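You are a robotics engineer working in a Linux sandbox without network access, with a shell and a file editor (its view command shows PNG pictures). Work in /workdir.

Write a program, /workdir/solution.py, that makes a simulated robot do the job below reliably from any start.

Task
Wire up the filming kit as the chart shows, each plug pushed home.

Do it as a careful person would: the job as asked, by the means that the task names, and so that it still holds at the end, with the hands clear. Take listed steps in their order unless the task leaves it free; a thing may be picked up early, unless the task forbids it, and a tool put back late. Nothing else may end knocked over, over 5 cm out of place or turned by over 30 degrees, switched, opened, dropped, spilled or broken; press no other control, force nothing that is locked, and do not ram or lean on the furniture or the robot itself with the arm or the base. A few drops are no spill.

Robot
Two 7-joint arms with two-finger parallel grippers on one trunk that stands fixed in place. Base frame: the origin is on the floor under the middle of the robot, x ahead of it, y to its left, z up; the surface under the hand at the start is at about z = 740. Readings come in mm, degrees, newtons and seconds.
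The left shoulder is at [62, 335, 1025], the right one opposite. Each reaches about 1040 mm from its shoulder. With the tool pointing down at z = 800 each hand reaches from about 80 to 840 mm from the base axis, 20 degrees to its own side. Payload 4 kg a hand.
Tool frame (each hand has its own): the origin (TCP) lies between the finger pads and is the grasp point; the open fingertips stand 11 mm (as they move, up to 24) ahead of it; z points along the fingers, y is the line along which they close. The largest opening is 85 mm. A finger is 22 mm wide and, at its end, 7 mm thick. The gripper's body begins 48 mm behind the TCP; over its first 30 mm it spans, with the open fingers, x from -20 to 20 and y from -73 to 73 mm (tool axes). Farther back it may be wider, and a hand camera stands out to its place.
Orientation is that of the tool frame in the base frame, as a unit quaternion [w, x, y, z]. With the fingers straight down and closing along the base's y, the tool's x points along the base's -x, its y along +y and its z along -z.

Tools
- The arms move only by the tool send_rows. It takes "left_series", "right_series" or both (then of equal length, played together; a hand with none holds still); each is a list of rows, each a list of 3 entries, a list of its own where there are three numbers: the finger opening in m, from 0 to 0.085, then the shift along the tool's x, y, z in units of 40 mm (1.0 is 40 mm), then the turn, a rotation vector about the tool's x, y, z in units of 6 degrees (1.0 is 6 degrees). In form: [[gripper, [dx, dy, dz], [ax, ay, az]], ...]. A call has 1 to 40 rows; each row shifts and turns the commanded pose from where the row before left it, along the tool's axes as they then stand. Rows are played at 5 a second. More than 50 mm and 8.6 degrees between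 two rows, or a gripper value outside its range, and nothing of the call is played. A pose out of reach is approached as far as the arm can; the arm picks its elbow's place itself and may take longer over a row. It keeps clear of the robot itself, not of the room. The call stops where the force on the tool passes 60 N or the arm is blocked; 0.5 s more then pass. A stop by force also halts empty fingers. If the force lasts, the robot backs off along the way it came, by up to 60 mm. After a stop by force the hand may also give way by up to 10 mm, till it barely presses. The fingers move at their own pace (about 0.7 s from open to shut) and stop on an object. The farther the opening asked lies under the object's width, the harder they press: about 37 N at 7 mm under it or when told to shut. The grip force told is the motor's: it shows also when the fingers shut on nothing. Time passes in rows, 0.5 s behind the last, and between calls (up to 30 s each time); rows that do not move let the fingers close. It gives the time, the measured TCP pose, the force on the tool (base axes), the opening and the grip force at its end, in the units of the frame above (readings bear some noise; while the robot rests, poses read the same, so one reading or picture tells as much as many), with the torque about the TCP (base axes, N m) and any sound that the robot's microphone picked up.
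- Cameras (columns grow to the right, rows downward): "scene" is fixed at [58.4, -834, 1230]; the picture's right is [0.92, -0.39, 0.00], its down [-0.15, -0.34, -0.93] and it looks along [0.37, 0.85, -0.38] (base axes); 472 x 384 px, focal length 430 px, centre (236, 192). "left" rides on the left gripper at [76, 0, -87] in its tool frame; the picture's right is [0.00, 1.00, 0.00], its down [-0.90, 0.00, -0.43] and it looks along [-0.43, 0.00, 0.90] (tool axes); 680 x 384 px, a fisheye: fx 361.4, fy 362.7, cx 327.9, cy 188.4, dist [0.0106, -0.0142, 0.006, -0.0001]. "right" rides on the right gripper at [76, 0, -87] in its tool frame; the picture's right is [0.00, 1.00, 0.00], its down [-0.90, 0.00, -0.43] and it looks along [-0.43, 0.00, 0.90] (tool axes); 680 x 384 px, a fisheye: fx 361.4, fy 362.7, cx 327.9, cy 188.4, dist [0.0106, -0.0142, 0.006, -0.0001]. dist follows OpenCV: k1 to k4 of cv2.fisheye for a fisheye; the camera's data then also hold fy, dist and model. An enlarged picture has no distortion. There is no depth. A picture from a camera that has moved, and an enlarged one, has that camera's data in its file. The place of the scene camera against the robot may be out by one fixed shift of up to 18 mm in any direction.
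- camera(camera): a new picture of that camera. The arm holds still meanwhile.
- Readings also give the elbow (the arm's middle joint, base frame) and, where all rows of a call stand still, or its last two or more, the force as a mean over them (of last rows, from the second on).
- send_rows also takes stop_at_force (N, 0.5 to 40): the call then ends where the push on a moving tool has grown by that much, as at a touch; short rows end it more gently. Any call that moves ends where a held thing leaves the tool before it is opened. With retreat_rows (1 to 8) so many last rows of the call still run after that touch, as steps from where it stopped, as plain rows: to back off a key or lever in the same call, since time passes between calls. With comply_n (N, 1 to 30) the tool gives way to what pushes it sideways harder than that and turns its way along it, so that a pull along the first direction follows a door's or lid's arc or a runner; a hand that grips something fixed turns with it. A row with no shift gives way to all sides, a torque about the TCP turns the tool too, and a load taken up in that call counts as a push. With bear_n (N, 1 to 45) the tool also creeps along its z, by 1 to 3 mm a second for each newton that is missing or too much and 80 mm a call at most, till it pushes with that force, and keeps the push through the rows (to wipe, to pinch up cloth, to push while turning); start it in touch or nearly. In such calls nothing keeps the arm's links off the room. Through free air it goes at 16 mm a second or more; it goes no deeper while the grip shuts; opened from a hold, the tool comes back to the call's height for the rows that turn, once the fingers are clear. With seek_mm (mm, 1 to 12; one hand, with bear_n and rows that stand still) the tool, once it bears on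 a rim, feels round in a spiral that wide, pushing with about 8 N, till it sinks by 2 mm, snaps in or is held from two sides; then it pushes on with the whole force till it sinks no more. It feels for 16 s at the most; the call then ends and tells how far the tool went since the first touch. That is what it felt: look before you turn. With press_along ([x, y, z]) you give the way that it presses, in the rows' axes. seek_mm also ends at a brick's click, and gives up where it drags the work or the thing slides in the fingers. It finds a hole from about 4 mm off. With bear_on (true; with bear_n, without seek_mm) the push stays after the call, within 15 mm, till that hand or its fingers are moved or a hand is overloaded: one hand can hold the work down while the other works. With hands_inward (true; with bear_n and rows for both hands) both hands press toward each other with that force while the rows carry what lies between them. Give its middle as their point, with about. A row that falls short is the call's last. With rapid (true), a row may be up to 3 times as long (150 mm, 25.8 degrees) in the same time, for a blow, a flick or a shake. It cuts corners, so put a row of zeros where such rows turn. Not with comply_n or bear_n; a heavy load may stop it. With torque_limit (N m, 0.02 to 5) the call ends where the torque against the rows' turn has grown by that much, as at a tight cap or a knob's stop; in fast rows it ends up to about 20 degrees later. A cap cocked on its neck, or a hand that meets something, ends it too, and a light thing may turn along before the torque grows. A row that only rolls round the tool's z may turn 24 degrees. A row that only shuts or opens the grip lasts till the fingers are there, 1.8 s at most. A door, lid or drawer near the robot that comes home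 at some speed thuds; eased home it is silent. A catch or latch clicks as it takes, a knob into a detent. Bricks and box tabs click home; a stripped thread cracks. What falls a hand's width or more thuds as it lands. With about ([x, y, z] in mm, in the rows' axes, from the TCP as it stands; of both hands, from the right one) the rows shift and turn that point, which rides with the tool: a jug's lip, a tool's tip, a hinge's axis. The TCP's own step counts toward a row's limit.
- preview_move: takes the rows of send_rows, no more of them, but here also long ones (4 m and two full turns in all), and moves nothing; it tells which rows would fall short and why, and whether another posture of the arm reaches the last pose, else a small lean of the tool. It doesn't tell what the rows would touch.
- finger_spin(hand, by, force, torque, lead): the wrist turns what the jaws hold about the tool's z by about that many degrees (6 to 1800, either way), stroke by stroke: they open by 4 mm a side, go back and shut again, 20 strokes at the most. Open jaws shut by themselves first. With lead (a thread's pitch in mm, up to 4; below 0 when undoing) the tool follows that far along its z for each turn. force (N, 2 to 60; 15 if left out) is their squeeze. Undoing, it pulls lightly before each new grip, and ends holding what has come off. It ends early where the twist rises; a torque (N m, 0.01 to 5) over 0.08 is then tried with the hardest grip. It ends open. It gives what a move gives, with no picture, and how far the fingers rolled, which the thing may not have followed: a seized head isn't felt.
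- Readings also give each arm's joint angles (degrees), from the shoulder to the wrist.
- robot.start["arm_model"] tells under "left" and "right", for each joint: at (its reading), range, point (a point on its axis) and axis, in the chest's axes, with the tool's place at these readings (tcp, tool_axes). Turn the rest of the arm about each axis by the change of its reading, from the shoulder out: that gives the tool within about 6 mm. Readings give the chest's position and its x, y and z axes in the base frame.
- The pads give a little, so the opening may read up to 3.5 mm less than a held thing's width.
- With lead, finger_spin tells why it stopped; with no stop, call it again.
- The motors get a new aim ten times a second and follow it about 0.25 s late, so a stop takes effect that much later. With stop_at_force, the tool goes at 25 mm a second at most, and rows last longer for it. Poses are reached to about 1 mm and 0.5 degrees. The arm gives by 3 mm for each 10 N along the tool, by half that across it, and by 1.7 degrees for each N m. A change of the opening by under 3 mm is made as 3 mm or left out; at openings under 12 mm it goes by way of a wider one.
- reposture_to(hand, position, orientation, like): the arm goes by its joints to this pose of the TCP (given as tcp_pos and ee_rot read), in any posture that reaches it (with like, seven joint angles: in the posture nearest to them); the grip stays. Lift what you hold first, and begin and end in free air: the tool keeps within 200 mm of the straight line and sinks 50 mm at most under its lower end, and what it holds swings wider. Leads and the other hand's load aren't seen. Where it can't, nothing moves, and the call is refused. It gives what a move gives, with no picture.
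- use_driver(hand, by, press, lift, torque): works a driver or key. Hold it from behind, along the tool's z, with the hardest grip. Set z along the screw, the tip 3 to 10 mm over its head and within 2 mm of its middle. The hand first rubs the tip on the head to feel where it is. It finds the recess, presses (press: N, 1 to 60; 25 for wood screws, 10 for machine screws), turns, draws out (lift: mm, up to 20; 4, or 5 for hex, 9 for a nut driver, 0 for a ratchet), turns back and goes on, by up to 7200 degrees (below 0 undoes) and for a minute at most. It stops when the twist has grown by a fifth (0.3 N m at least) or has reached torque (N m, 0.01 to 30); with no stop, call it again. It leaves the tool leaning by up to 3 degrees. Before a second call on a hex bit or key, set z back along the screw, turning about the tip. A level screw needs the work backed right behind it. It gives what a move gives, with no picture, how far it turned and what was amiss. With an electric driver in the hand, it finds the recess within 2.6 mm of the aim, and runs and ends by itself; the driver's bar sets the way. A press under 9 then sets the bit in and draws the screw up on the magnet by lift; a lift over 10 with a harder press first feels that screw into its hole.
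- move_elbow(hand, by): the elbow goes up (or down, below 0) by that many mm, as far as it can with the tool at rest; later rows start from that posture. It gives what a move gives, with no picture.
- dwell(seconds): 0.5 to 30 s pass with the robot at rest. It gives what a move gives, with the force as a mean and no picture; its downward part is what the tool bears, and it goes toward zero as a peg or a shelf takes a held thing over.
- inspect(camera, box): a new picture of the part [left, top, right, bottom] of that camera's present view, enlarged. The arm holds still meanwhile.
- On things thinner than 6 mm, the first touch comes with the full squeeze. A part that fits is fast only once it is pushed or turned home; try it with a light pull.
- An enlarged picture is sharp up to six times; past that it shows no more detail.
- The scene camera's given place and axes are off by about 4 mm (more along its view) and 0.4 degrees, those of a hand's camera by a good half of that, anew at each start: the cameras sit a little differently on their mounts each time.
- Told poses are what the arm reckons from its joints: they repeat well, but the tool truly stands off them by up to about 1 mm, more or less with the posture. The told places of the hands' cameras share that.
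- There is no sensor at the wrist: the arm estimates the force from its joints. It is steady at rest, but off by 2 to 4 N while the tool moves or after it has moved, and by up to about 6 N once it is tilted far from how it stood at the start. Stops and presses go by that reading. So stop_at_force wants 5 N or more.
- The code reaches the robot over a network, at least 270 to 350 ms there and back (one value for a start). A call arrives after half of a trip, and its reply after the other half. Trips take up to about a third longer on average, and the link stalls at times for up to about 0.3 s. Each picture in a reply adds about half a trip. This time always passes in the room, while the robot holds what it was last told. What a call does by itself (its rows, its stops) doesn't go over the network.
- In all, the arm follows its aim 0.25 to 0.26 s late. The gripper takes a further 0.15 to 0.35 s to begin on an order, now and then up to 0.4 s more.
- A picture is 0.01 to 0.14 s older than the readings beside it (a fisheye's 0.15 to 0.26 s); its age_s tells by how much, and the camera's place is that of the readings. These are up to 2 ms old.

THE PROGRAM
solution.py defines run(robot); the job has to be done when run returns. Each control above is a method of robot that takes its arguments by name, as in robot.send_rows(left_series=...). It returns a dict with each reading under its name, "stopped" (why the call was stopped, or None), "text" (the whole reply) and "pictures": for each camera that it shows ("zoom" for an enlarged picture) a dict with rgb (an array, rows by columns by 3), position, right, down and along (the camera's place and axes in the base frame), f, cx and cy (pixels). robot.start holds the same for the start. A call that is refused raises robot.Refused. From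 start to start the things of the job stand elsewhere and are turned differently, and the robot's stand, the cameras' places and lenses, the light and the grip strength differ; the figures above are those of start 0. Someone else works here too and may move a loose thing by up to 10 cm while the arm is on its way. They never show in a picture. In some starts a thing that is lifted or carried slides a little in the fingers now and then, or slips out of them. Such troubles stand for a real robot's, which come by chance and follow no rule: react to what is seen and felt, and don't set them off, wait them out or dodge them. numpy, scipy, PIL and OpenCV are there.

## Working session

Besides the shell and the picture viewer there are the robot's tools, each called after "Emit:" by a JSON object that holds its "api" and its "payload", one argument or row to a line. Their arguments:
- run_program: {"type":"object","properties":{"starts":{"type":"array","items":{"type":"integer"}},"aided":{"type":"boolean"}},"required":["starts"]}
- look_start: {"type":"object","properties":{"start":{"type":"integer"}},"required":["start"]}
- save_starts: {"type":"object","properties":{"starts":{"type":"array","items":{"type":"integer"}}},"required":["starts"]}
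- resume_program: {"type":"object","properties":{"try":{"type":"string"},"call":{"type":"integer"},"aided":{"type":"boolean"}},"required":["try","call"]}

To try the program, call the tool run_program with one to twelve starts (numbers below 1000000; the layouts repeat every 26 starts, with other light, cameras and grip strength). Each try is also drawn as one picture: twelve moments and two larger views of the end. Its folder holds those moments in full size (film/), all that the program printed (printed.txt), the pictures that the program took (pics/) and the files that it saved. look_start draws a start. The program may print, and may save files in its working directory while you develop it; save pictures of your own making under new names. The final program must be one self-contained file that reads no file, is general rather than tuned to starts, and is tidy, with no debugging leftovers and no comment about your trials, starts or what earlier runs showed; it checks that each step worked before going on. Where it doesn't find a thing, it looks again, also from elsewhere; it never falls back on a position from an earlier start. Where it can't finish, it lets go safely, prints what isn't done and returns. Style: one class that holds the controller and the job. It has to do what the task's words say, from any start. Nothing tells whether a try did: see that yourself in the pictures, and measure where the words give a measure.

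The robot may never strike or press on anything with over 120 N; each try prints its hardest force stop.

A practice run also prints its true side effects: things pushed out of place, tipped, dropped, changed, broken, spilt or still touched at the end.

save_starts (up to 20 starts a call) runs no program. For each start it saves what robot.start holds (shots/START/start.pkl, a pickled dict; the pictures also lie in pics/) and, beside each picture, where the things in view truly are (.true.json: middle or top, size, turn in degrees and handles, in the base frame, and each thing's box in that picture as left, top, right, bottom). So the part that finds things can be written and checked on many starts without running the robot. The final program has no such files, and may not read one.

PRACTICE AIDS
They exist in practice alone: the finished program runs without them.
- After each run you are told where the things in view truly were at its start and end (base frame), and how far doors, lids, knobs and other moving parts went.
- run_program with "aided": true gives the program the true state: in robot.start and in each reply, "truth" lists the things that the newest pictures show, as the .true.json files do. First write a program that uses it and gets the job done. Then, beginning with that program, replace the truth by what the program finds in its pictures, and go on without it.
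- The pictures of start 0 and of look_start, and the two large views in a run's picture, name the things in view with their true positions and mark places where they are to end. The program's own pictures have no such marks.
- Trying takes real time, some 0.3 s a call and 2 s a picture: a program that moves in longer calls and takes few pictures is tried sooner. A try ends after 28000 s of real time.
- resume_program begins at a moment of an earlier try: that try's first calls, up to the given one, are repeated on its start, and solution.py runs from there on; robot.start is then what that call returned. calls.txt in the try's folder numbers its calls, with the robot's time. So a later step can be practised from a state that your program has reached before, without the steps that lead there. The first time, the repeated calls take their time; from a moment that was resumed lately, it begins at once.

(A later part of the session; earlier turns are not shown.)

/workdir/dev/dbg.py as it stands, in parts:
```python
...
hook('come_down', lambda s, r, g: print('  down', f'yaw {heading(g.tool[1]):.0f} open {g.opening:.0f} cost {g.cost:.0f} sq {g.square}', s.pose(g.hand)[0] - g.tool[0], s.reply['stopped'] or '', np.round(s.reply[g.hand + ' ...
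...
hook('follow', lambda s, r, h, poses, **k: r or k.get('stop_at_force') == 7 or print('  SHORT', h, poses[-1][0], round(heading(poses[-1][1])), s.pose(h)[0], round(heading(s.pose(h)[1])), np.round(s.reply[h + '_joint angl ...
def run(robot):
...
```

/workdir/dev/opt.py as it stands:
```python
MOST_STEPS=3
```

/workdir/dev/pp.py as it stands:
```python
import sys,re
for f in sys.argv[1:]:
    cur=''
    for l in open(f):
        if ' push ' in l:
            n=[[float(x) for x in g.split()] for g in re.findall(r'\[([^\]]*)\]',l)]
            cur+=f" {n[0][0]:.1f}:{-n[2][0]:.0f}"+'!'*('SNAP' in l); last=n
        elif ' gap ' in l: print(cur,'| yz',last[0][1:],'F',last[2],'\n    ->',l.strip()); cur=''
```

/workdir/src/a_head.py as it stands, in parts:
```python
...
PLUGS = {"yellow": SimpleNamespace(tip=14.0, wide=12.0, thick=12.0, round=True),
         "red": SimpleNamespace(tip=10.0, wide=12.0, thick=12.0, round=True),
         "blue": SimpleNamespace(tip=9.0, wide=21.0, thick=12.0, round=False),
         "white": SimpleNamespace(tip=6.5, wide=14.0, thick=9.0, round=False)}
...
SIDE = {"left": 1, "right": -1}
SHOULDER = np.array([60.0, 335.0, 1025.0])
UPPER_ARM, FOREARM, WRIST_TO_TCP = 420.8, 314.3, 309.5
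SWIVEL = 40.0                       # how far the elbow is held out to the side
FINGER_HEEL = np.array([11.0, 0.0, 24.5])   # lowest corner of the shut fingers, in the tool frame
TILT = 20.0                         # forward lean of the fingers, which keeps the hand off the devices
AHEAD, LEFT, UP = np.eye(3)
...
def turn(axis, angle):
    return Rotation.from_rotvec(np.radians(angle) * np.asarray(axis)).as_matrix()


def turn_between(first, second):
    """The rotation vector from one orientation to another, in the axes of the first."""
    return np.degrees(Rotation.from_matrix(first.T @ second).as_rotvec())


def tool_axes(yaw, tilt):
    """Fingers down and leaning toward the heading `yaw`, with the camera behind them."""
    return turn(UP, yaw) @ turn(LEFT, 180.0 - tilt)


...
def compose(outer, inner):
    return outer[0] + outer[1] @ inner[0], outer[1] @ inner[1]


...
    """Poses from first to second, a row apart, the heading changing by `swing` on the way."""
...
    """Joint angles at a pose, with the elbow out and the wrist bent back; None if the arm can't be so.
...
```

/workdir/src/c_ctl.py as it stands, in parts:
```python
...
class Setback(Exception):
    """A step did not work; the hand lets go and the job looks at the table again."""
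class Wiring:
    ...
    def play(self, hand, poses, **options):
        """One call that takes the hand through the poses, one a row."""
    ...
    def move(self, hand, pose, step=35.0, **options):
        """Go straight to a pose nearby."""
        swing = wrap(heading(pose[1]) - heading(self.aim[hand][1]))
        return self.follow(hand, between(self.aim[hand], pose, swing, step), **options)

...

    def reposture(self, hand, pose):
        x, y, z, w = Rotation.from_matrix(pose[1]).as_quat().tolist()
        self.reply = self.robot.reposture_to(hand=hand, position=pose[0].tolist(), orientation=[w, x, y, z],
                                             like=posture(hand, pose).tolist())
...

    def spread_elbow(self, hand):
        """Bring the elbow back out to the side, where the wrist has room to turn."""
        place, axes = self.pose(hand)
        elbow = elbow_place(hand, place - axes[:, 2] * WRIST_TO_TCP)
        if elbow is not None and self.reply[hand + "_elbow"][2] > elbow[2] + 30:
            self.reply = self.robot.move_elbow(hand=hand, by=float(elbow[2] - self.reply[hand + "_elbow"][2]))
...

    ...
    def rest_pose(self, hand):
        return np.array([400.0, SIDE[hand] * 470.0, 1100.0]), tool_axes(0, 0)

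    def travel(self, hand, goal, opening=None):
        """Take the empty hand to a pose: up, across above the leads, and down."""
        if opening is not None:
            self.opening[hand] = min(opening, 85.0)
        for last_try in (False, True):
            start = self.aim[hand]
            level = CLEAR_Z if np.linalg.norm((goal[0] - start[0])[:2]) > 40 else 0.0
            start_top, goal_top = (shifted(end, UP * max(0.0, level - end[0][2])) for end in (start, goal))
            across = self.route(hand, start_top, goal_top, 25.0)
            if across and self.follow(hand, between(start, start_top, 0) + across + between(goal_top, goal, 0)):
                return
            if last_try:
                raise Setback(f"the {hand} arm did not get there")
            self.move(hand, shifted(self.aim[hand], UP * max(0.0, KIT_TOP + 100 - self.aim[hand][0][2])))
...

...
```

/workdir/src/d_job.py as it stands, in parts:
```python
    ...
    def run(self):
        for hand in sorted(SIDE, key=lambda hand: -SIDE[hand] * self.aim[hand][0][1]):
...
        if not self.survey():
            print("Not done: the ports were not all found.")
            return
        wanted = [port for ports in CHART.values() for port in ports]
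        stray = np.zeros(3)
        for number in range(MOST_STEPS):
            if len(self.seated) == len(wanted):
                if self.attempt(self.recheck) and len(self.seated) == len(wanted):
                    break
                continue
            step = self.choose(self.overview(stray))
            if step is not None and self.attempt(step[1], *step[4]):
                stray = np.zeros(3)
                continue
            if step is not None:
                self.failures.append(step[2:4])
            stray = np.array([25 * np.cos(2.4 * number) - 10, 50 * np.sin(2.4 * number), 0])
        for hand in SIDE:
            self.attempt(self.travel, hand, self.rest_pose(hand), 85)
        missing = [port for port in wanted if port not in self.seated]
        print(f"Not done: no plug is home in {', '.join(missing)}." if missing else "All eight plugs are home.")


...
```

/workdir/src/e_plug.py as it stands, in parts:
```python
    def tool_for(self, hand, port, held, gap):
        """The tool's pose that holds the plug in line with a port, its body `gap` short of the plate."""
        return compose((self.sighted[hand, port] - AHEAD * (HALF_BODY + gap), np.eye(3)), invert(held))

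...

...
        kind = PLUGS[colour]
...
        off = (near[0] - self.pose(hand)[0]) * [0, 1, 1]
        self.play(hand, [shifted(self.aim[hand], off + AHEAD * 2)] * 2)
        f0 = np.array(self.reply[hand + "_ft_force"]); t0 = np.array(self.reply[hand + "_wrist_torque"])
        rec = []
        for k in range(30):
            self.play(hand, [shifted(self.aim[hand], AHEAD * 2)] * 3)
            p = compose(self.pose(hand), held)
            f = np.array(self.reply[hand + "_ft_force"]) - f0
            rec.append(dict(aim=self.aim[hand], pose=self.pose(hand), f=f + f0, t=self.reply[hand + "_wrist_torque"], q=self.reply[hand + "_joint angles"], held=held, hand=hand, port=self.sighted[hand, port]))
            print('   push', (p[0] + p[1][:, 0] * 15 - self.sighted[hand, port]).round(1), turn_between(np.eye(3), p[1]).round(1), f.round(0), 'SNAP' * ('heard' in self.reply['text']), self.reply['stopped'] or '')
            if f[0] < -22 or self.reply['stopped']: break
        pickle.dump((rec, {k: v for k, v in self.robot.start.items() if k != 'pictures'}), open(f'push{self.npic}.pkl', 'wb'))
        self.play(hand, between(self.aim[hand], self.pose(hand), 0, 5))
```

```bash
cd /workdir; grep -c move_elbow runs/009*/calls.txt runs/010*/calls.txt | tr '\n' ' '; python3 - <<'E'
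s=open('/workdir/src/e_plug.py').read()
i=s.index("    def push(")
s=s[:i]+'''    def give(self, hand):
        """How far the tool yields, in mm and degrees about the base axes, for each newton that it pushes ahead."""
        model, chest = self.robot.start["arm_model"][hand], np.array(self.robot.start["chest axes"]).T
        spin, shift, axes, points = chest, np.array(self.robot.start["chest position"]), [], []
        for at, now, point, axis in zip(model["at"], self.reply[hand + "_joint angles"], model["point"], model["axis"]):
            axes.append(spin @ axis)
            points.append(spin @ point + shift)
            spin = spin @ turn(axis, now - at)
            shift = points[-1] - spin @ point
        place, tool = self.pose(hand)
        torques = np.einsum("ij,ij->i", np.cross(place + tool[:, 2] * 23 - points, -AHEAD), axes) / 1000
        yields = np.array(axes) * (torques / JOINT_STIFFNESS)[:, None]
        linear = np.cross(yields, place - points).sum(0) - 0.05 * AHEAD - 0.27 * tool[:, 2] * tool[0, 2]
        return linear, np.degrees(yields.sum(0) + 0.008 * np.cross(tool[:, 2] * 0.023, -AHEAD))

    def push(self, hand, colour, port, held):
        kind = PLUGS[colour]
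        mouth = self.sighted[hand, port]
        near = self.tool_for(hand, port, held, kind.tip + 4)
        self.move(hand, self.tool_for(hand, port, held, kind.tip + 14), step=6)
        self.move(hand, near, step=3)
        off = (self.aim[hand][0] - self.pose(hand)[0]) * [0, 1, 1]
        linear, angular = self.give(hand)
        print('   give', (linear * 20), (angular * 20), off, np.round(self.reply[hand + '_joint angles']))
        f0 = np.array(self.reply[hand + "_ft_force"])
        def gap():
            p = compose(self.pose(hand), held)
            return mouth[0] - (p[0] + p[1][:, 0] * 15)[0]
        def pressing(gap, force, probe=np.zeros(4)):
            place, axes = self.tool_for(hand, port, held, gap)
            rock = turn([0, *probe[2:]], 1.0)
            place, axes = mouth + rock @ (place - mouth) + [0, *probe[:2]], rock @ axes
            return place + off - linear * force, turn(angular, -force) @ axes
        def show(tag):
            p = compose(self.pose(hand), held)
            f = np.array(self.reply[hand + "_ft_force"]) - f0
            print('   push', (p[0] + p[1][:, 0] * 15 - mouth).round(1), turn_between(np.eye(3), p[1]).round(1), f.round(0), 'SNAP' * ('heard' in self.reply['text']), tag, self.reply['stopped'] or '')
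            return 'heard' in self.reply['text']
        self.play(hand, between(self.aim[hand], pressing(kind.tip + 1, 0), 0, 2))
        force = 3
        probes = [s * np.eye(4)[i] * 1.5 for i in range(4) for s in (1, -1)]
        np.random.shuffle(probes); k = 0; tried = 0
        for _ in range(45):
            g = gap()
            if force >= 15 and tried < 8 and g > 2:
                pr = probes[k % 8]; k += 1; tried += 1
                self.play(hand, [pressing(g, force, pr)] * 3)
                tag = 'P' + 'yzpw'[np.abs(pr).argmax()] + '+-'[int(pr.sum() < 0)]
            else:
                self.play(hand, between(self.aim[hand], pressing(g, force), 0, 2) + [pressing(g, force)] * 2); tag = ''
            if show(tag) or self.reply['stopped']: break
            if g - gap() > 0.7: tried = 0
            elif force < 15 or tried >= 8 or g <= 2: force += 3
            if force > 27: break
        self.play(hand, between(self.aim[hand], self.pose(hand), 0, 5))
'''
open('/workdir/src/e_plug.py','w').write(s)
s=open('/workdir/src/a_head.py').read()
s=s.replace('FINGER_HEEL =','JOINT_STIFFNESS = np.array([800.0] * 4 + [410.0] * 3)   # N m for a radian\nFINGER_HEEL =')
open('/workdir/src/a_head.py','w').write(s)
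s=open('/workdir/src/c_ctl.py').read()
i=s.index('    def reposture('); j=s.index('    def spread_elbow')
s=s[:i]+'''    def reposture(self, hand):
        """Bring an arm, high over its own side, into the posture in which its wrist has the most room."""
        for attempt in range(2):
            for x, y, z in product((420, 520, 340), (300, 420, 200), (1130, 1220)):
                pose = np.array([x, SIDE[hand] * y, z], float), tool_axes(0, 10)
                *vector, scalar = Rotation.from_matrix(pose[1]).as_quat().tolist()
                try:
                    self.reply = self.robot.reposture_to(hand=hand, position=pose[0].tolist(), orientation=[scalar, *vector],
                                                         like=posture(hand, pose, 1.0).tolist())
                except self.robot.Refused:
                    continue
                self.aim[hand] = self.pose(hand)
                return
            self.move(hand, (np.array([480.0, SIDE[hand] * 330.0, 1150.0]), self.aim[hand][1]))
        raise Setback(f"the {hand} arm found no way into its working posture")

'''+s[j:]
s=s.replace("self.reposture(hand, self.rest_pose(hand))","self.reposture(hand)")
open('/workdir/src/c_ctl.py','w').write(s)
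s=open('/workdir/src/d_job.py').read()
s=s.replace("self.reposture(hand, (np.array([420.0, SIDE[hand] * 300.0, 1130.0]), tool_axes(0, 10)))","self.reposture(hand)")
open('/workdir/src/d_job.py','w').write(s)
s=open('/workdir/dev/dbg.py').read()
s=s.replace("hook('reposture', before=lambda s, h, p: print('  reposture', h))","""hook('reposture', lambda s, r, h: print('  reposture', h, s.pose(h)[0], swivel(s, h)))
def swivel(s, h):
    p, R = s.pose(h); S = SHOULDER * [1, SIDE[h], 1]; u = p - R[:, 2] * WRIST_TO_TCP - S; u /= np.linalg.norm(u); e = s.reply[h + '_elbow'] - S
    a = UP - u[2] * u; a /= np.linalg.norm(a); return round(np.degrees(np.arctan2(SIDE[h] * e @ np.cross(a, u), e @ a)))
hook('spread_elbow', lambda s, r, h: print('  swivel', s.sw, swivel(s, h)), lambda s, h: setattr(s, 'sw', swivel(s, h)))""").replace("np.round(s.reply[g.hand + '_joint angles'])))","np.round(s.reply[g.hand + '_joint angles']), swivel(s, g.hand)))").replace("s.reply['stopped'], s.reply[h + '_ft_force']))","s.reply['stopped'], s.reply[h + '_ft_force'], swivel(s, h), s.reply['text'][:200].replace('\\n', ' ')))").replace("[-150:]","[-60:]")
open('/workdir/dev/dbg.py','w').write(s)
s=open('/workdir/dev/pp.py').read()
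s=s.replace("""+'!'*('SNAP' in l)""","""+'!'*('SNAP' in l)+''.join(f'({a})' for a in re.findall(r' P(\\w[+-])',l))""")
open('/workdir/dev/pp.py','w').write(s)
E
python3 - <<'E'
exec(open('/workdir/src/a_head.py').read())
print([posture('left',(np.array([x,y,z],float),tool_axes(0,10)),1.0) is not None for x,y,z in product((420, 520, 340), (300, 420, 200), (1130, 1220))])
E
echo 'MOST_STEPS=4' > dev/opt.py; ./build.sh dev/dbg.py dev/opt.py
```

```text
runs/009_start15/calls.txt:1 runs/009_start3/calls.txt:1 runs/010_start2/calls.txt:1 runs/010_start25/calls.txt:0 runs/010_start4/calls.txt:0 runs/010_start7/calls.txt:1 [True, True, True, True, True, True, True, True, True, True, True, True, True, True, True, True, True, True]
1102 lines
```

Emit:
{"api": "run_program", "payload": {
  "starts": [2,7,11,17,3,15],
  "aided": true
}}

```text
start 2: the program ran to its end; ended at 281 s after 136 calls; force stops 0; side effects: none; picture: runs/011_start2/film.png
truly, at the start (base frame, mm): red lead middle [518.0, -379.0, 743.0]; red plug middle [492.0, -243.0, 746.0], turned -2.0 degrees; red plug middle [553.0, -245.0, 746.0], turned -2.0 degrees; white lead middle [419.0, 167.0, 743.0]; white plug middle [400.0, 63.0, 744.0], turned 147.0 degrees; white plug middle [450.0, 30.0, 744.0], turned 147.0 degrees; blue lead middle [534.0, 243.0, 743.0]; blue plug middle [451.0, 142.0, 746.0], turned 142.0 degrees; blue plug middle [498.0, 105.0, 746.0], turned 142.0 degrees; yellow lead middle [512.0, -155.0, 744.0]; yellow plug middle [463.0, -39.0, 746.0], turned 10.0 degrees; yellow plug middle [522.0, -28.0, 746.0], turned 10.0 degrees
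truly, at the end (base frame, mm): red lead middle [530.0, -378.0, 743.0]; red plug middle [492.0, -243.0, 746.0], turned -2.0 degrees; red plug middle [549.0, -246.0, 746.0], turned 15.0 degrees; white lead middle [419.0, 167.0, 743.0]; white plug middle [400.0, 63.0, 744.0], turned 147.0 degrees; white plug middle [450.0, 30.0, 744.0], turned 147.0 degrees; blue lead middle [534.0, 243.0, 743.0]; blue plug middle [451.0, 142.0, 746.0], turned 142.0 degrees; blue plug middle [498.0, 105.0, 746.0], turned 142.0 degrees; yellow lead middle [467.0, -273.0, 764.0]; yellow plug middle [587.0, -190.0, 790.0], turned -90.0 degrees; yellow plug middle [586.0, -350.0, 790.0], turned -90.0 degrees
MONITOR VIDEO, CAMERA VIDEO, BATTERY SCREEN, MONITOR POWER.

start 7: the program ran to its end; ended at 296 s after 125 calls; force stops 0; side effects: none; picture: runs/011_start7/film.png
truly, at the start (base frame, mm): red lead middle [312.0, -125.0, 743.0]; red plug middle [262.0, 4.0, 746.0], turned 9.0 degrees; red plug middle [322.0, 13.0, 746.0], turned 9.0 degrees; white lead middle [234.0, 215.0, 743.0]; white plug middle [249.0, 79.0, 744.0], turned -161.0 degrees; white plug middle [306.0, 99.0, 744.0], turned -161.0 degrees; blue lead middle [395.0, 233.0, 743.0]; blue plug middle [361.0, 99.0, 746.0], turned 179.0 degrees; blue plug middle [421.0, 97.0, 746.0], turned 179.0 degrees; yellow lead middle [435.0, -320.0, 743.0]; yellow plug middle [386.0, -188.0, 746.0], turned 9.0 degrees; yellow plug middle [446.0, -179.0, 746.0], turned 9.0 degrees; wiring chart middle [779.0, 33.0, 873.0], turned -88.0 degrees
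truly, at the end (base frame, mm): red lead middle [298.0, -138.0, 743.0]; red plug middle [202.0, -23.0, 746.0], turned 31.0 degrees; red plug middle [312.0, 1.0, 747.0], turned 2.0 degrees; white lead middle [234.0, 215.0, 743.0]; white plug middle [249.0, 79.0, 744.0], turned -161.0 degrees; white plug middle [306.0, 99.0, 744.0], turned -160.0 degrees; blue lead middle [365.0, -45.0, 763.0]; blue plug middle [484.0, -140.0, 790.0], turned -91.0 degrees; blue plug middle [484.0, -30.0, 790.0], turned -91.0 degrees; yellow lead middle [359.0, -3.0, 759.0]; yellow plug middle [332.0, -66.0, 747.0], turned 48.0 degrees; yellow plug middle [225.0, -35.0, 746.0], turned -172.0 degrees
 LIGHT POWER, BATTERY LIGHT, BATTERY SCREEN, MONITOR POWER.

start 11: the program ran to its end; ended at 260 s after 101 calls; force stops 0; side effects: none; picture: runs/011_start11/film.png
truly, at the start (base frame, mm): red lead middle [337.0, -201.0, 743.0]; red plug middle [331.0, -63.0, 746.0], turned -10.0 degrees; red plug middle [391.0, -73.0, 746.0], turned -10.0 degrees; white lead middle [405.0, 156.0, 743.0]; white plug middle [346.0, 32.0, 744.0], turned 167.0 degrees; white plug middle [405.0, 19.0, 744.0], turned 167.0 degrees; blue lead middle [542.0, 221.0, 743.0]; blue plug middle [466.0, 106.0, 746.0], turned 159.0 degrees; blue plug middle [522.0, 85.0, 746.0], turned 159.0 degrees; yellow lead middle [525.0, -199.0, 743.0]; yellow plug middle [531.0, -59.0, 746.0], turned -15.0 degrees; yellow plug middle [589.0, -74.0, 746.0], turned -15.0 degrees
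truly, at the end (base frame, mm): red lead middle [337.0, -201.0, 743.0]; red plug middle [331.0, -63.0, 746.0], turned -10.0 degrees; red plug middle [391.0, -73.0, 746.0], turned -10.0 degrees; white lead middle [405.0, 156.0, 743.0]; white plug middle [346.0, 32.0, 744.0], turned 167.0 degrees; white plug middle [405.0, 19.0, 744.0], turned 169.0 degrees; blue lead middle [501.0, 14.0, 743.0]; blue plug middle [429.0, 68.0, 746.0], turned 162.0 degrees; blue plug middle [417.0, -5.0, 748.0], turned -23.0 degrees; yellow lead middle [443.0, -253.0, 756.0]; yellow plug middle [586.0, -190.0, 790.0], turned -89.0 degrees; yellow plug middle [472.0, -164.0, 748.0], turned -16.0 degrees
MONITOR VIDEO, CAMERA VIDEO, BATTERY SCREEN, MONITOR POWER.

start 17: the program ran to its end; ended at 245 s after 101 calls; force stops 0; side effects: none; picture: runs/011_start17/film.png
truly, at the start (base frame, mm): red lead middle [343.0, -66.0, 743.0]; red plug middle [320.0, 71.0, 746.0], turned -3.0 degrees; red plug middle [380.0, 68.0, 746.0], turned -3.0 degrees; white lead middle [333.0, 276.0, 743.0]; white plug middle [307.0, 141.0, 744.0], turned -178.0 degrees; white plug middle [367.0, 143.0, 744.0], turned -178.0 degrees; blue lead middle [497.0, 332.0, 743.0]; blue plug middle [474.0, 201.0, 746.0], turned 175.0 degrees; blue plug middle [534.0, 195.0, 746.0], turned 175.0 degrees; yellow lead middle [483.0, -109.0, 743.0]; yellow plug middle [451.0, 27.0, 746.0], turned 1.0 degrees; yellow plug middle [511.0, 28.0, 746.0], turned 1.0 degrees
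truly, at the end (base frame, mm): red lead middle [344.0, -66.0, 743.0]; red plug middle [320.0, 71.0, 746.0], turned -3.0 degrees; red plug middle [381.0, 68.0, 746.0], turned 0.0 degrees; white lead middle [332.0, 275.0, 743.0]; white plug middle [307.0, 141.0, 744.0], turned -178.0 degrees; white plug middle [367.0, 143.0, 744.0], turned -178.0 degrees; blue lead middle [375.0, 250.0, 746.0]; blue plug middle [433.0, 150.0, 747.0], turned -117.0 degrees; blue plug middle [528.0, 193.0, 746.0], turned -134.0 degrees; yellow lead middle [362.0, -205.0, 755.0]; yellow plug middle [366.0, -23.0, 746.0], turned -13.0 degrees; yellow plug middle [537.0, -250.0, 790.0], turned -90.0 degrees
MONITOR VIDEO, CAMERA VIDEO, BATTERY SCREEN, MONITOR POWER.

start 3: the program ran to its end; ended at 327 s after 157 calls; force stops 0; side effects: none; picture: runs/011_start3/film.png
truly, at the start (base frame, mm): red lead middle [356.0, -254.0, 744.0]; red plug middle [257.0, -157.0, 746.0], turned 35.0 degrees; red plug middle [308.0, -124.0, 746.0], turned 32.0 degrees; white lead middle [369.0, 236.0, 743.0]; white plug middle [329.0, 103.0, 744.0], turned 176.0 degrees; white plug middle [390.0, 104.0, 745.0], turned 174.0 degrees; blue lead middle [394.0, 98.0, 743.0]; blue plug middle [394.0, -41.0, 746.0], turned -167.0 degrees; blue plug middle [452.0, -28.0, 746.0], turned -167.0 degrees; yellow lead middle [344.0, -283.0, 745.0]; yellow plug middle [390.0, -150.0, 746.0], turned -31.0 degrees; yellow plug middle [440.0, -181.0, 746.0], turned -39.0 degrees
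truly, at the end (base frame, mm): red lead middle [378.0, 85.0, 751.0]; red plug middle [363.0, -151.0, 746.0], turned 2.0 degrees; red plug middle [484.0, 244.0, 790.0], turned -89.0 degrees; white lead middle [370.0, 234.0, 743.0]; white plug middle [328.0, 103.0, 744.0], turned 175.0 degrees; white plug middle [390.0, 100.0, 745.0], turned 174.0 degrees; blue lead middle [371.0, 53.0, 745.0]; blue plug middle [393.0, -45.0, 746.0], turned -146.0 degrees; blue plug middle [377.0, -96.0, 747.0], turned -163.0 degrees; yellow lead middle [356.0, -368.0, 765.0]; yellow plug middle [486.0, -290.0, 790.0], turned -90.0 degrees; yellow plug middle [487.0, -450.0, 790.0], turned -91.0 degrees
MONITOR VIDEO, CAMERA VIDEO, BATTERY SCREEN, MONITOR POWER.

start 15: the program ran to its end; ended at 283 s after 127 calls; force stops 0; side effects: none; picture: runs/011_start15/film.png
truly, at the start (base frame, mm): red lead middle [307.0, -14.0, 743.0]; red plug middle [318.0, 124.0, 746.0], turned -17.0 degrees; red plug middle [376.0, 107.0, 746.0], turned -17.0 degrees; white lead middle [365.0, 320.0, 743.0]; white plug middle [307.0, 195.0, 744.0], turned 168.0 degrees; white plug middle [365.0, 183.0, 744.0], turned 168.0 degrees; blue lead middle [444.0, 263.0, 743.0]; blue plug middle [421.0, 127.0, 746.0], turned -177.0 degrees; blue plug middle [481.0, 130.0, 746.0], turned -177.0 degrees; yellow lead middle [463.0, -94.0, 743.0]; yellow plug middle [399.0, 31.0, 746.0], turned 15.0 degrees; yellow plug middle [456.0, 47.0, 746.0], turned 15.0 degrees
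truly, at the end (base frame, mm): red lead middle [305.0, -12.0, 743.0]; red plug middle [318.0, 124.0, 746.0], turned -17.0 degrees; red plug middle [372.0, 109.0, 746.0], turned -24.0 degrees; white lead middle [365.0, 320.0, 743.0]; white plug middle [307.0, 195.0, 744.0], turned 168.0 degrees; white plug middle [365.0, 183.0, 744.0], turned 168.0 degrees; blue lead middle [486.0, -37.0, 746.0]; blue plug middle [377.0, 72.0, 746.0], turned 127.0 degrees; blue plug middle [404.0, -233.0, 752.0], turned 146.0 degrees; yellow lead middle [441.0, -195.0, 768.0]; yellow plug middle [537.0, -90.0, 790.0], turned -90.0 degrees; yellow plug middle [537.0, -250.0, 790.0], turned -90.0 degrees
MONITOR VIDEO, CAMERA VIDEO, BATTERY SCREEN, MONITOR POWER.
```

```bash
cd /workdir; ls; wc -l src/*.py; cat build.sh; cat dev/dbg.py dev/opt.py; cat src/a_head.py
```

```text
build.sh
dev
pics
runs
shots
solution.py
src
start0
v
  150 src/a_head.py
  238 src/b_vis.py
  269 src/c_ctl.py
  314 src/d_job.py
   75 src/e_plug.py
 1046 total
#!/bin/bash
cd /workdir
python3 - "$@" <<'P'
import sys
s=''.join(open(f'src/{n}.py').read() for n in('a_head','b_vis','c_ctl','d_job')).replace('PLUG_IN\n',open('src/e_plug.py').read())
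for f in sys.argv[1:]: s+=open(f).read()
compile(s,'solution.py','exec'); open('solution.py','w').write(s); print(len(s.split('\n')),'lines')
P


# ======== DEV HOOKS
import builtins, pickle, time, traceback
np.set_printoptions(precision=1, suppress=True, linewidth=200)
W = [None]
def print(*a, **k):
    with open('log.txt', 'a') as f: builtins.print(f"{W[0].reply['clock']:.0f}" if W[0] else '', *a, file=f, **k)
def true_plug(colour, near):
    T = [t for t in W[0].truth if t['name'] == colour + ' plug']
    if not T: return ''
    cs = [np.array(t['centre']) + turn(UP, t['yaw'] + 90)[:, 0] * (10 - PLUGS[colour].tip) / 2 for t in T]
    i = int(np.argmin([np.linalg.norm(c - near) for c in cs]))
    return f"T{cs[i]} {wrap(T[i]['yaw'] + 90):.0f} {T[i]['tilt']}"
def ps(p): return f"{p[0]} {Rotation.from_matrix(p[1]).as_euler('ZYX', degrees=True)}"
def hook(name, after=None, before=None):
    old = getattr(Wiring, name)
    def new(self, *a, **k):
        if before: before(self, *a, **k)
        r = old(self, *a, **k)
        if after: after(self, r, *a, **k)
        return r
    new.__name__ = name
    setattr(Wiring, name, new)
def enlarge(self, hand, box):
    r = self.robot.inspect(camera=hand, box=[int(side) for side in box]); self.truth = r.get('truth', []); self.npic += 1
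    v = make_view(r['pictures']['zoom']); cv2.imwrite(f'z{self.npic:03d}.png', v.rgb[:, :, ::-1])
    pickle.dump(dict(eye=v.eye, focal=v.focal, axes=v.axes, centre=v.centre, truth=self.truth, tool=self.pose(hand), hand=hand), open(f'z{self.npic:03d}.pkl', 'wb'))
    return v
Wiring.enlarge = enlarge; Wiring.npic = 0; Wiring.truth = []; Wiring.ncall = 0
_fit_plug = fit_plug
def fit_plug(views, colour, pose, spread, gripped=False):
    r = _fit_plug(views, colour, pose, spread, gripped); W[0].lastfit = f"z{W[0].npic} {ps(r[0])} sh {r[1]:.2f} {true_plug(colour, r[0][0])}"
    if len(views) == 2: print('  stereo', W[0].lastfit)
    return r
hook('__init__', lambda s, r, *a: W.__setitem__(0, s))
hook('survey', lambda s, r: print('survey', r, s.face, s.middle))
hook('choose', lambda s, r, plans: print(f'STEP z{s.npic}', r and (round(r[0]), r[1].__name__, r[2], r[3]), 'edge', s.edge))
hook('take_plug', before=lambda s, plug, g, port, plans: print('  take', g.hand, f'head {heading(plug.pose[1]):.0f} score {plug.score:.2f}', port))
hook('come_down', lambda s, r, g: print('  down', f'yaw {heading(g.tool[1]):.0f} open {g.opening:.0f} cost {g.cost:.0f} sq {g.square}', s.pose(g.hand)[0] - g.tool[0], s.reply['stopped'] or '', np.round(s.reply[g.hand + '_joint angles']), swivel(s, g.hand)))
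hook('sight_port', lambda s, r, h, p: print(f'  port z{s.npic}', r, r - s.ports[p]))
hook('close_look', lambda s, r, h, p: print('  close', s.lastfit))
hook('look_in_hand', lambda s, r, h, c, held, *a, **k: print(f'  inhand z{s.npic} w {s.width(h)}', r[0][0], 'd', ps(compose(invert(held), r[0])), f'sh {r[1]:.2f}', compose(s.pose(h), r[0])[0], true_plug(c, s.pose(h)[0])))
hook('gap_at', lambda s, r, h, p, c: print(f'  gap {p}', r if r is None else round(r, 2), f'z{s.npic}', true_plug(c, s.ports[p])))
hook('set_down', before=lambda s, h, t: print('  set_down w', s.width(h), t[0], round(heading(t[1]))))
hook('reposture', lambda s, r, h: print('  reposture', h, s.pose(h)[0], swivel(s, h)))
def swivel(s, h):
    p, R = s.pose(h); S = SHOULDER * [1, SIDE[h], 1]; u = p - R[:, 2] * WRIST_TO_TCP - S; u /= np.linalg.norm(u); e = s.reply[h + '_elbow'] - S
    a = UP - u[2] * u; a /= np.linalg.norm(a); return round(np.degrees(np.arctan2(SIDE[h] * e @ np.cross(a, u), e @ a)))
hook('spread_elbow', lambda s, r, h: print('  swivel', s.sw, swivel(s, h)), lambda s, h: setattr(s, 'sw', swivel(s, h)))
hook('follow', lambda s, r, h, poses, **k: r or k.get('stop_at_force') == 7 or print('  SHORT', h, poses[-1][0], round(heading(poses[-1][1])), s.pose(h)[0], round(heading(s.pose(h)[1])), np.round(s.reply[h + '_joint angles']), s.reply['stopped'], s.reply[h + '_ft_force'], swivel(s, h), s.reply['text'][:200].replace('\n', ' ')))
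def run(robot):
    try: Wiring(robot).run()
    except Exception: print(traceback.format_exc())
    builtins.print(open('log.txt').read()[-60:])
MOST_STEPS=4
"""Wire up the filming kit: both plugs of each lead go into the ports that the chart names.

Lengths are in mm and angles in degrees. A pose is a pair (position, rotation matrix) in the base frame.
A plug's own frame has its origin in the middle of its body, x toward its tip and z up.
"""
from itertools import product
from types import SimpleNamespace

import cv2
import numpy as np
from scipy.ndimage import map_coordinates
from scipy.optimize import least_squares
from scipy.spatial.transform import Rotation

# The kit: its ports from left to right, and the chart.
PORTS = ("LIGHT POWER", "BATTERY LIGHT", "BATTERY SCREEN", "MONITOR POWER", "MONITOR VIDEO",
         "CAMERA VIDEO", "CAMERA MIC", "CAMERA PHONES", "RECEIVER OUT")
CHART = {"yellow": ("CAMERA MIC", "RECEIVER OUT"),
         "red": ("LIGHT POWER", "BATTERY LIGHT"),
         "blue": ("MONITOR VIDEO", "CAMERA VIDEO"),
         "white": ("BATTERY SCREEN", "MONITOR POWER")}
PLUGS = {"yellow": SimpleNamespace(tip=14.0, wide=12.0, thick=12.0, round=True),
         "red": SimpleNamespace(tip=10.0, wide=12.0, thick=12.0, round=True),
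         "blue": SimpleNamespace(tip=9.0, wide=21.0, thick=12.0, round=False),
         "white": SimpleNamespace(tip=6.5, wide=14.0, thick=9.0, round=False)}
HALF_BODY = 15.0                    # half the length of a plug's body
PLATE = np.array([28.0, 18.0])      # the light plate round each port
TABLE_Z = 740.0
PORT_Z = TABLE_Z + 50.0
CABLE = 470.0                       # the least that a lead reaches from its port
KIT_TOP = TABLE_Z + 210.0

# The robot.
SIDE = {"left": 1, "right": -1}
SHOULDER = np.array([60.0, 335.0, 1025.0])
UPPER_ARM, FOREARM, WRIST_TO_TCP = 420.8, 314.3, 309.5
SWIVEL = 40.0                       # how far the elbow is held out to the side
JOINT_STIFFNESS = np.array([800.0] * 4 + [410.0] * 3)   # N m for a radian
FINGER_HEEL = np.array([11.0, 0.0, 24.5])   # lowest corner of the shut fingers, in the tool frame
TILT = 20.0                         # forward lean of the fingers, which keeps the hand off the devices
AHEAD, LEFT, UP = np.eye(3)

# The way of working.
CLEAR_Z = TABLE_Z + 140.0           # height of the TCP at which an empty hand crosses the leads
CARRY_Z = TABLE_Z + 97.0            # and at which it carries a plug
HOVER = 70.0                        # the hand looks at what it is to take from this far above its grasp
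SKEWS = (0, -15, 15, -30, 30, -45, 45)      # angles at which fingers may come down over a plug
SNAG_FORCE = 14.0
MOST_STEPS = 40


# ---------------------------------------------------------------- geometry

def wrap(angle):
    return (angle + 180.0) % 360.0 - 180.0


def turn(axis, angle):
    return Rotation.from_rotvec(np.radians(angle) * np.asarray(axis)).as_matrix()


def turn_between(first, second):
    """The rotation vector from one orientation to another, in the axes of the first."""
    return np.degrees(Rotation.from_matrix(first.T @ second).as_rotvec())


def tool_axes(yaw, tilt):
    """Fingers down and leaning toward the heading `yaw`, with the camera behind them."""
    return turn(UP, yaw) @ turn(LEFT, 180.0 - tilt)


def heading(axes):
    """The heading of a tool or a plug, told by its y axis."""
    return np.degrees(np.arctan2(-axes[0, 1], axes[1, 1]))


def compose(outer, inner):
    return outer[0] + outer[1] @ inner[0], outer[1] @ inner[1]


def invert(pose):
    return -pose[1].T @ pose[0], pose[1].T


def shifted(pose, shift):
    return pose[0] + shift, pose[1]


def between(first, second, swing, step=35.0):
    """Poses from first to second, a row apart, the heading changing by `swing` on the way."""
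    lean = turn_between(first[1], turn(UP, -swing) @ second[1])
    shift = second[0] - first[0]
    count = int(max(1, np.linalg.norm(shift) / step + 1, (abs(swing) + np.linalg.norm(lean)) / 8.0 + 1))
    return [(first[0] + shift * part, turn(UP, swing * part) @ first[1] @ turn(lean, part))
            for part in np.arange(1, count + 1) / count]


def dragged(end, start, shift, length):
    """Where the end of a cable of that length comes to lie when its start is drawn straight across the table."""
    for part in np.linspace(0, 1, 12):
        cable = (end - start - part * shift) * [1, 1, 0]
        end = end - cable * max(0.0, 1 - length / (np.linalg.norm(cable) + 1e-6))
    return end


def elbow_place(hand, wrist, leeway=0.0):
    """The elbow, held out to the side, for a place of the wrist; None if that is too near or too far."""
    shoulder = SHOULDER * [1, SIDE[hand], 1]
    span = np.linalg.norm(wrist - shoulder)
    if not 262.0 - 8 * leeway < span < 712.0 + 8 * leeway:
        return None
    along = (wrist - shoulder) / span
    above = (UP - along[2] * along) / np.sqrt(1 - along[2] ** 2)
    run = (UPPER_ARM ** 2 - FOREARM ** 2 + span ** 2) / (2 * span)
    return shoulder + run * along + np.sqrt(UPPER_ARM ** 2 - run ** 2) * turn(along, -SIDE[hand] * SWIVEL) @ above


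def posture(hand, pose, leeway=0.0):
    """Joint angles at a pose, with the elbow out and the wrist bent back; None if the arm can't be so.

    With a leeway of 1 it may come nearer to its limits.
    """
    side, wrist = SIDE[hand], pose[0] - pose[1][:, 2] * WRIST_TO_TCP
    elbow = elbow_place(hand, wrist, leeway)
    if elbow is None:
        return None
    upper, fore = (elbow - SHOULDER * [1, side, 1]) / UPPER_ARM, (wrist - elbow) / FOREARM
    hinge = np.cross(upper, fore)
    bend = np.degrees(np.arctan2(np.linalg.norm(hinge), upper @ fore))
    hinge /= np.linalg.norm(hinge)
    upper_axes, fore_axes = (np.c_[np.cross(hinge, link), hinge, link] for link in (upper, fore))
    top = Rotation.from_matrix(upper_axes).as_euler("ZYZ", degrees=True)
    end = Rotation.from_matrix(fore_axes.T @ pose[1] * [-1, -1, 1]).as_euler("ZYZ", degrees=True)
    joints = np.array([-side * top[0], top[1], side * top[2], bend,
                       wrap(side * end[0] + 180), -end[1], wrap(side * end[2] + 180)])
    free = abs(joints[4]) < 166 + 6 * leeway and -111 - 4 * leeway < joints[5] < -10 and abs(joints[6]) < 160 + 10 * leeway
    return joints if free else None


def hand_boxes(opening):
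    """The fingers, their links, the gripper's body and the camera as boxes (low, high) in the tool frame."""
    pad = opening / 2 + 8.0
    slabs = ((11, pad, -12, 24.5), (14, pad + 23, -35, -15), (20, 35, -75, -15), (14, 60, -50, -35),
             (14, 70, -80, -50), (40, 45, -200, -70))
    return np.array([((-x, -y, back), (x, y, front)) for x, y, back, front in slabs]
                    + [((40, -30, -125), (104, 30, -68))], float)


def hand_corners(opening):
    return np.array([corner for box in hand_boxes(opening) for corner in product(*box.T)])
```

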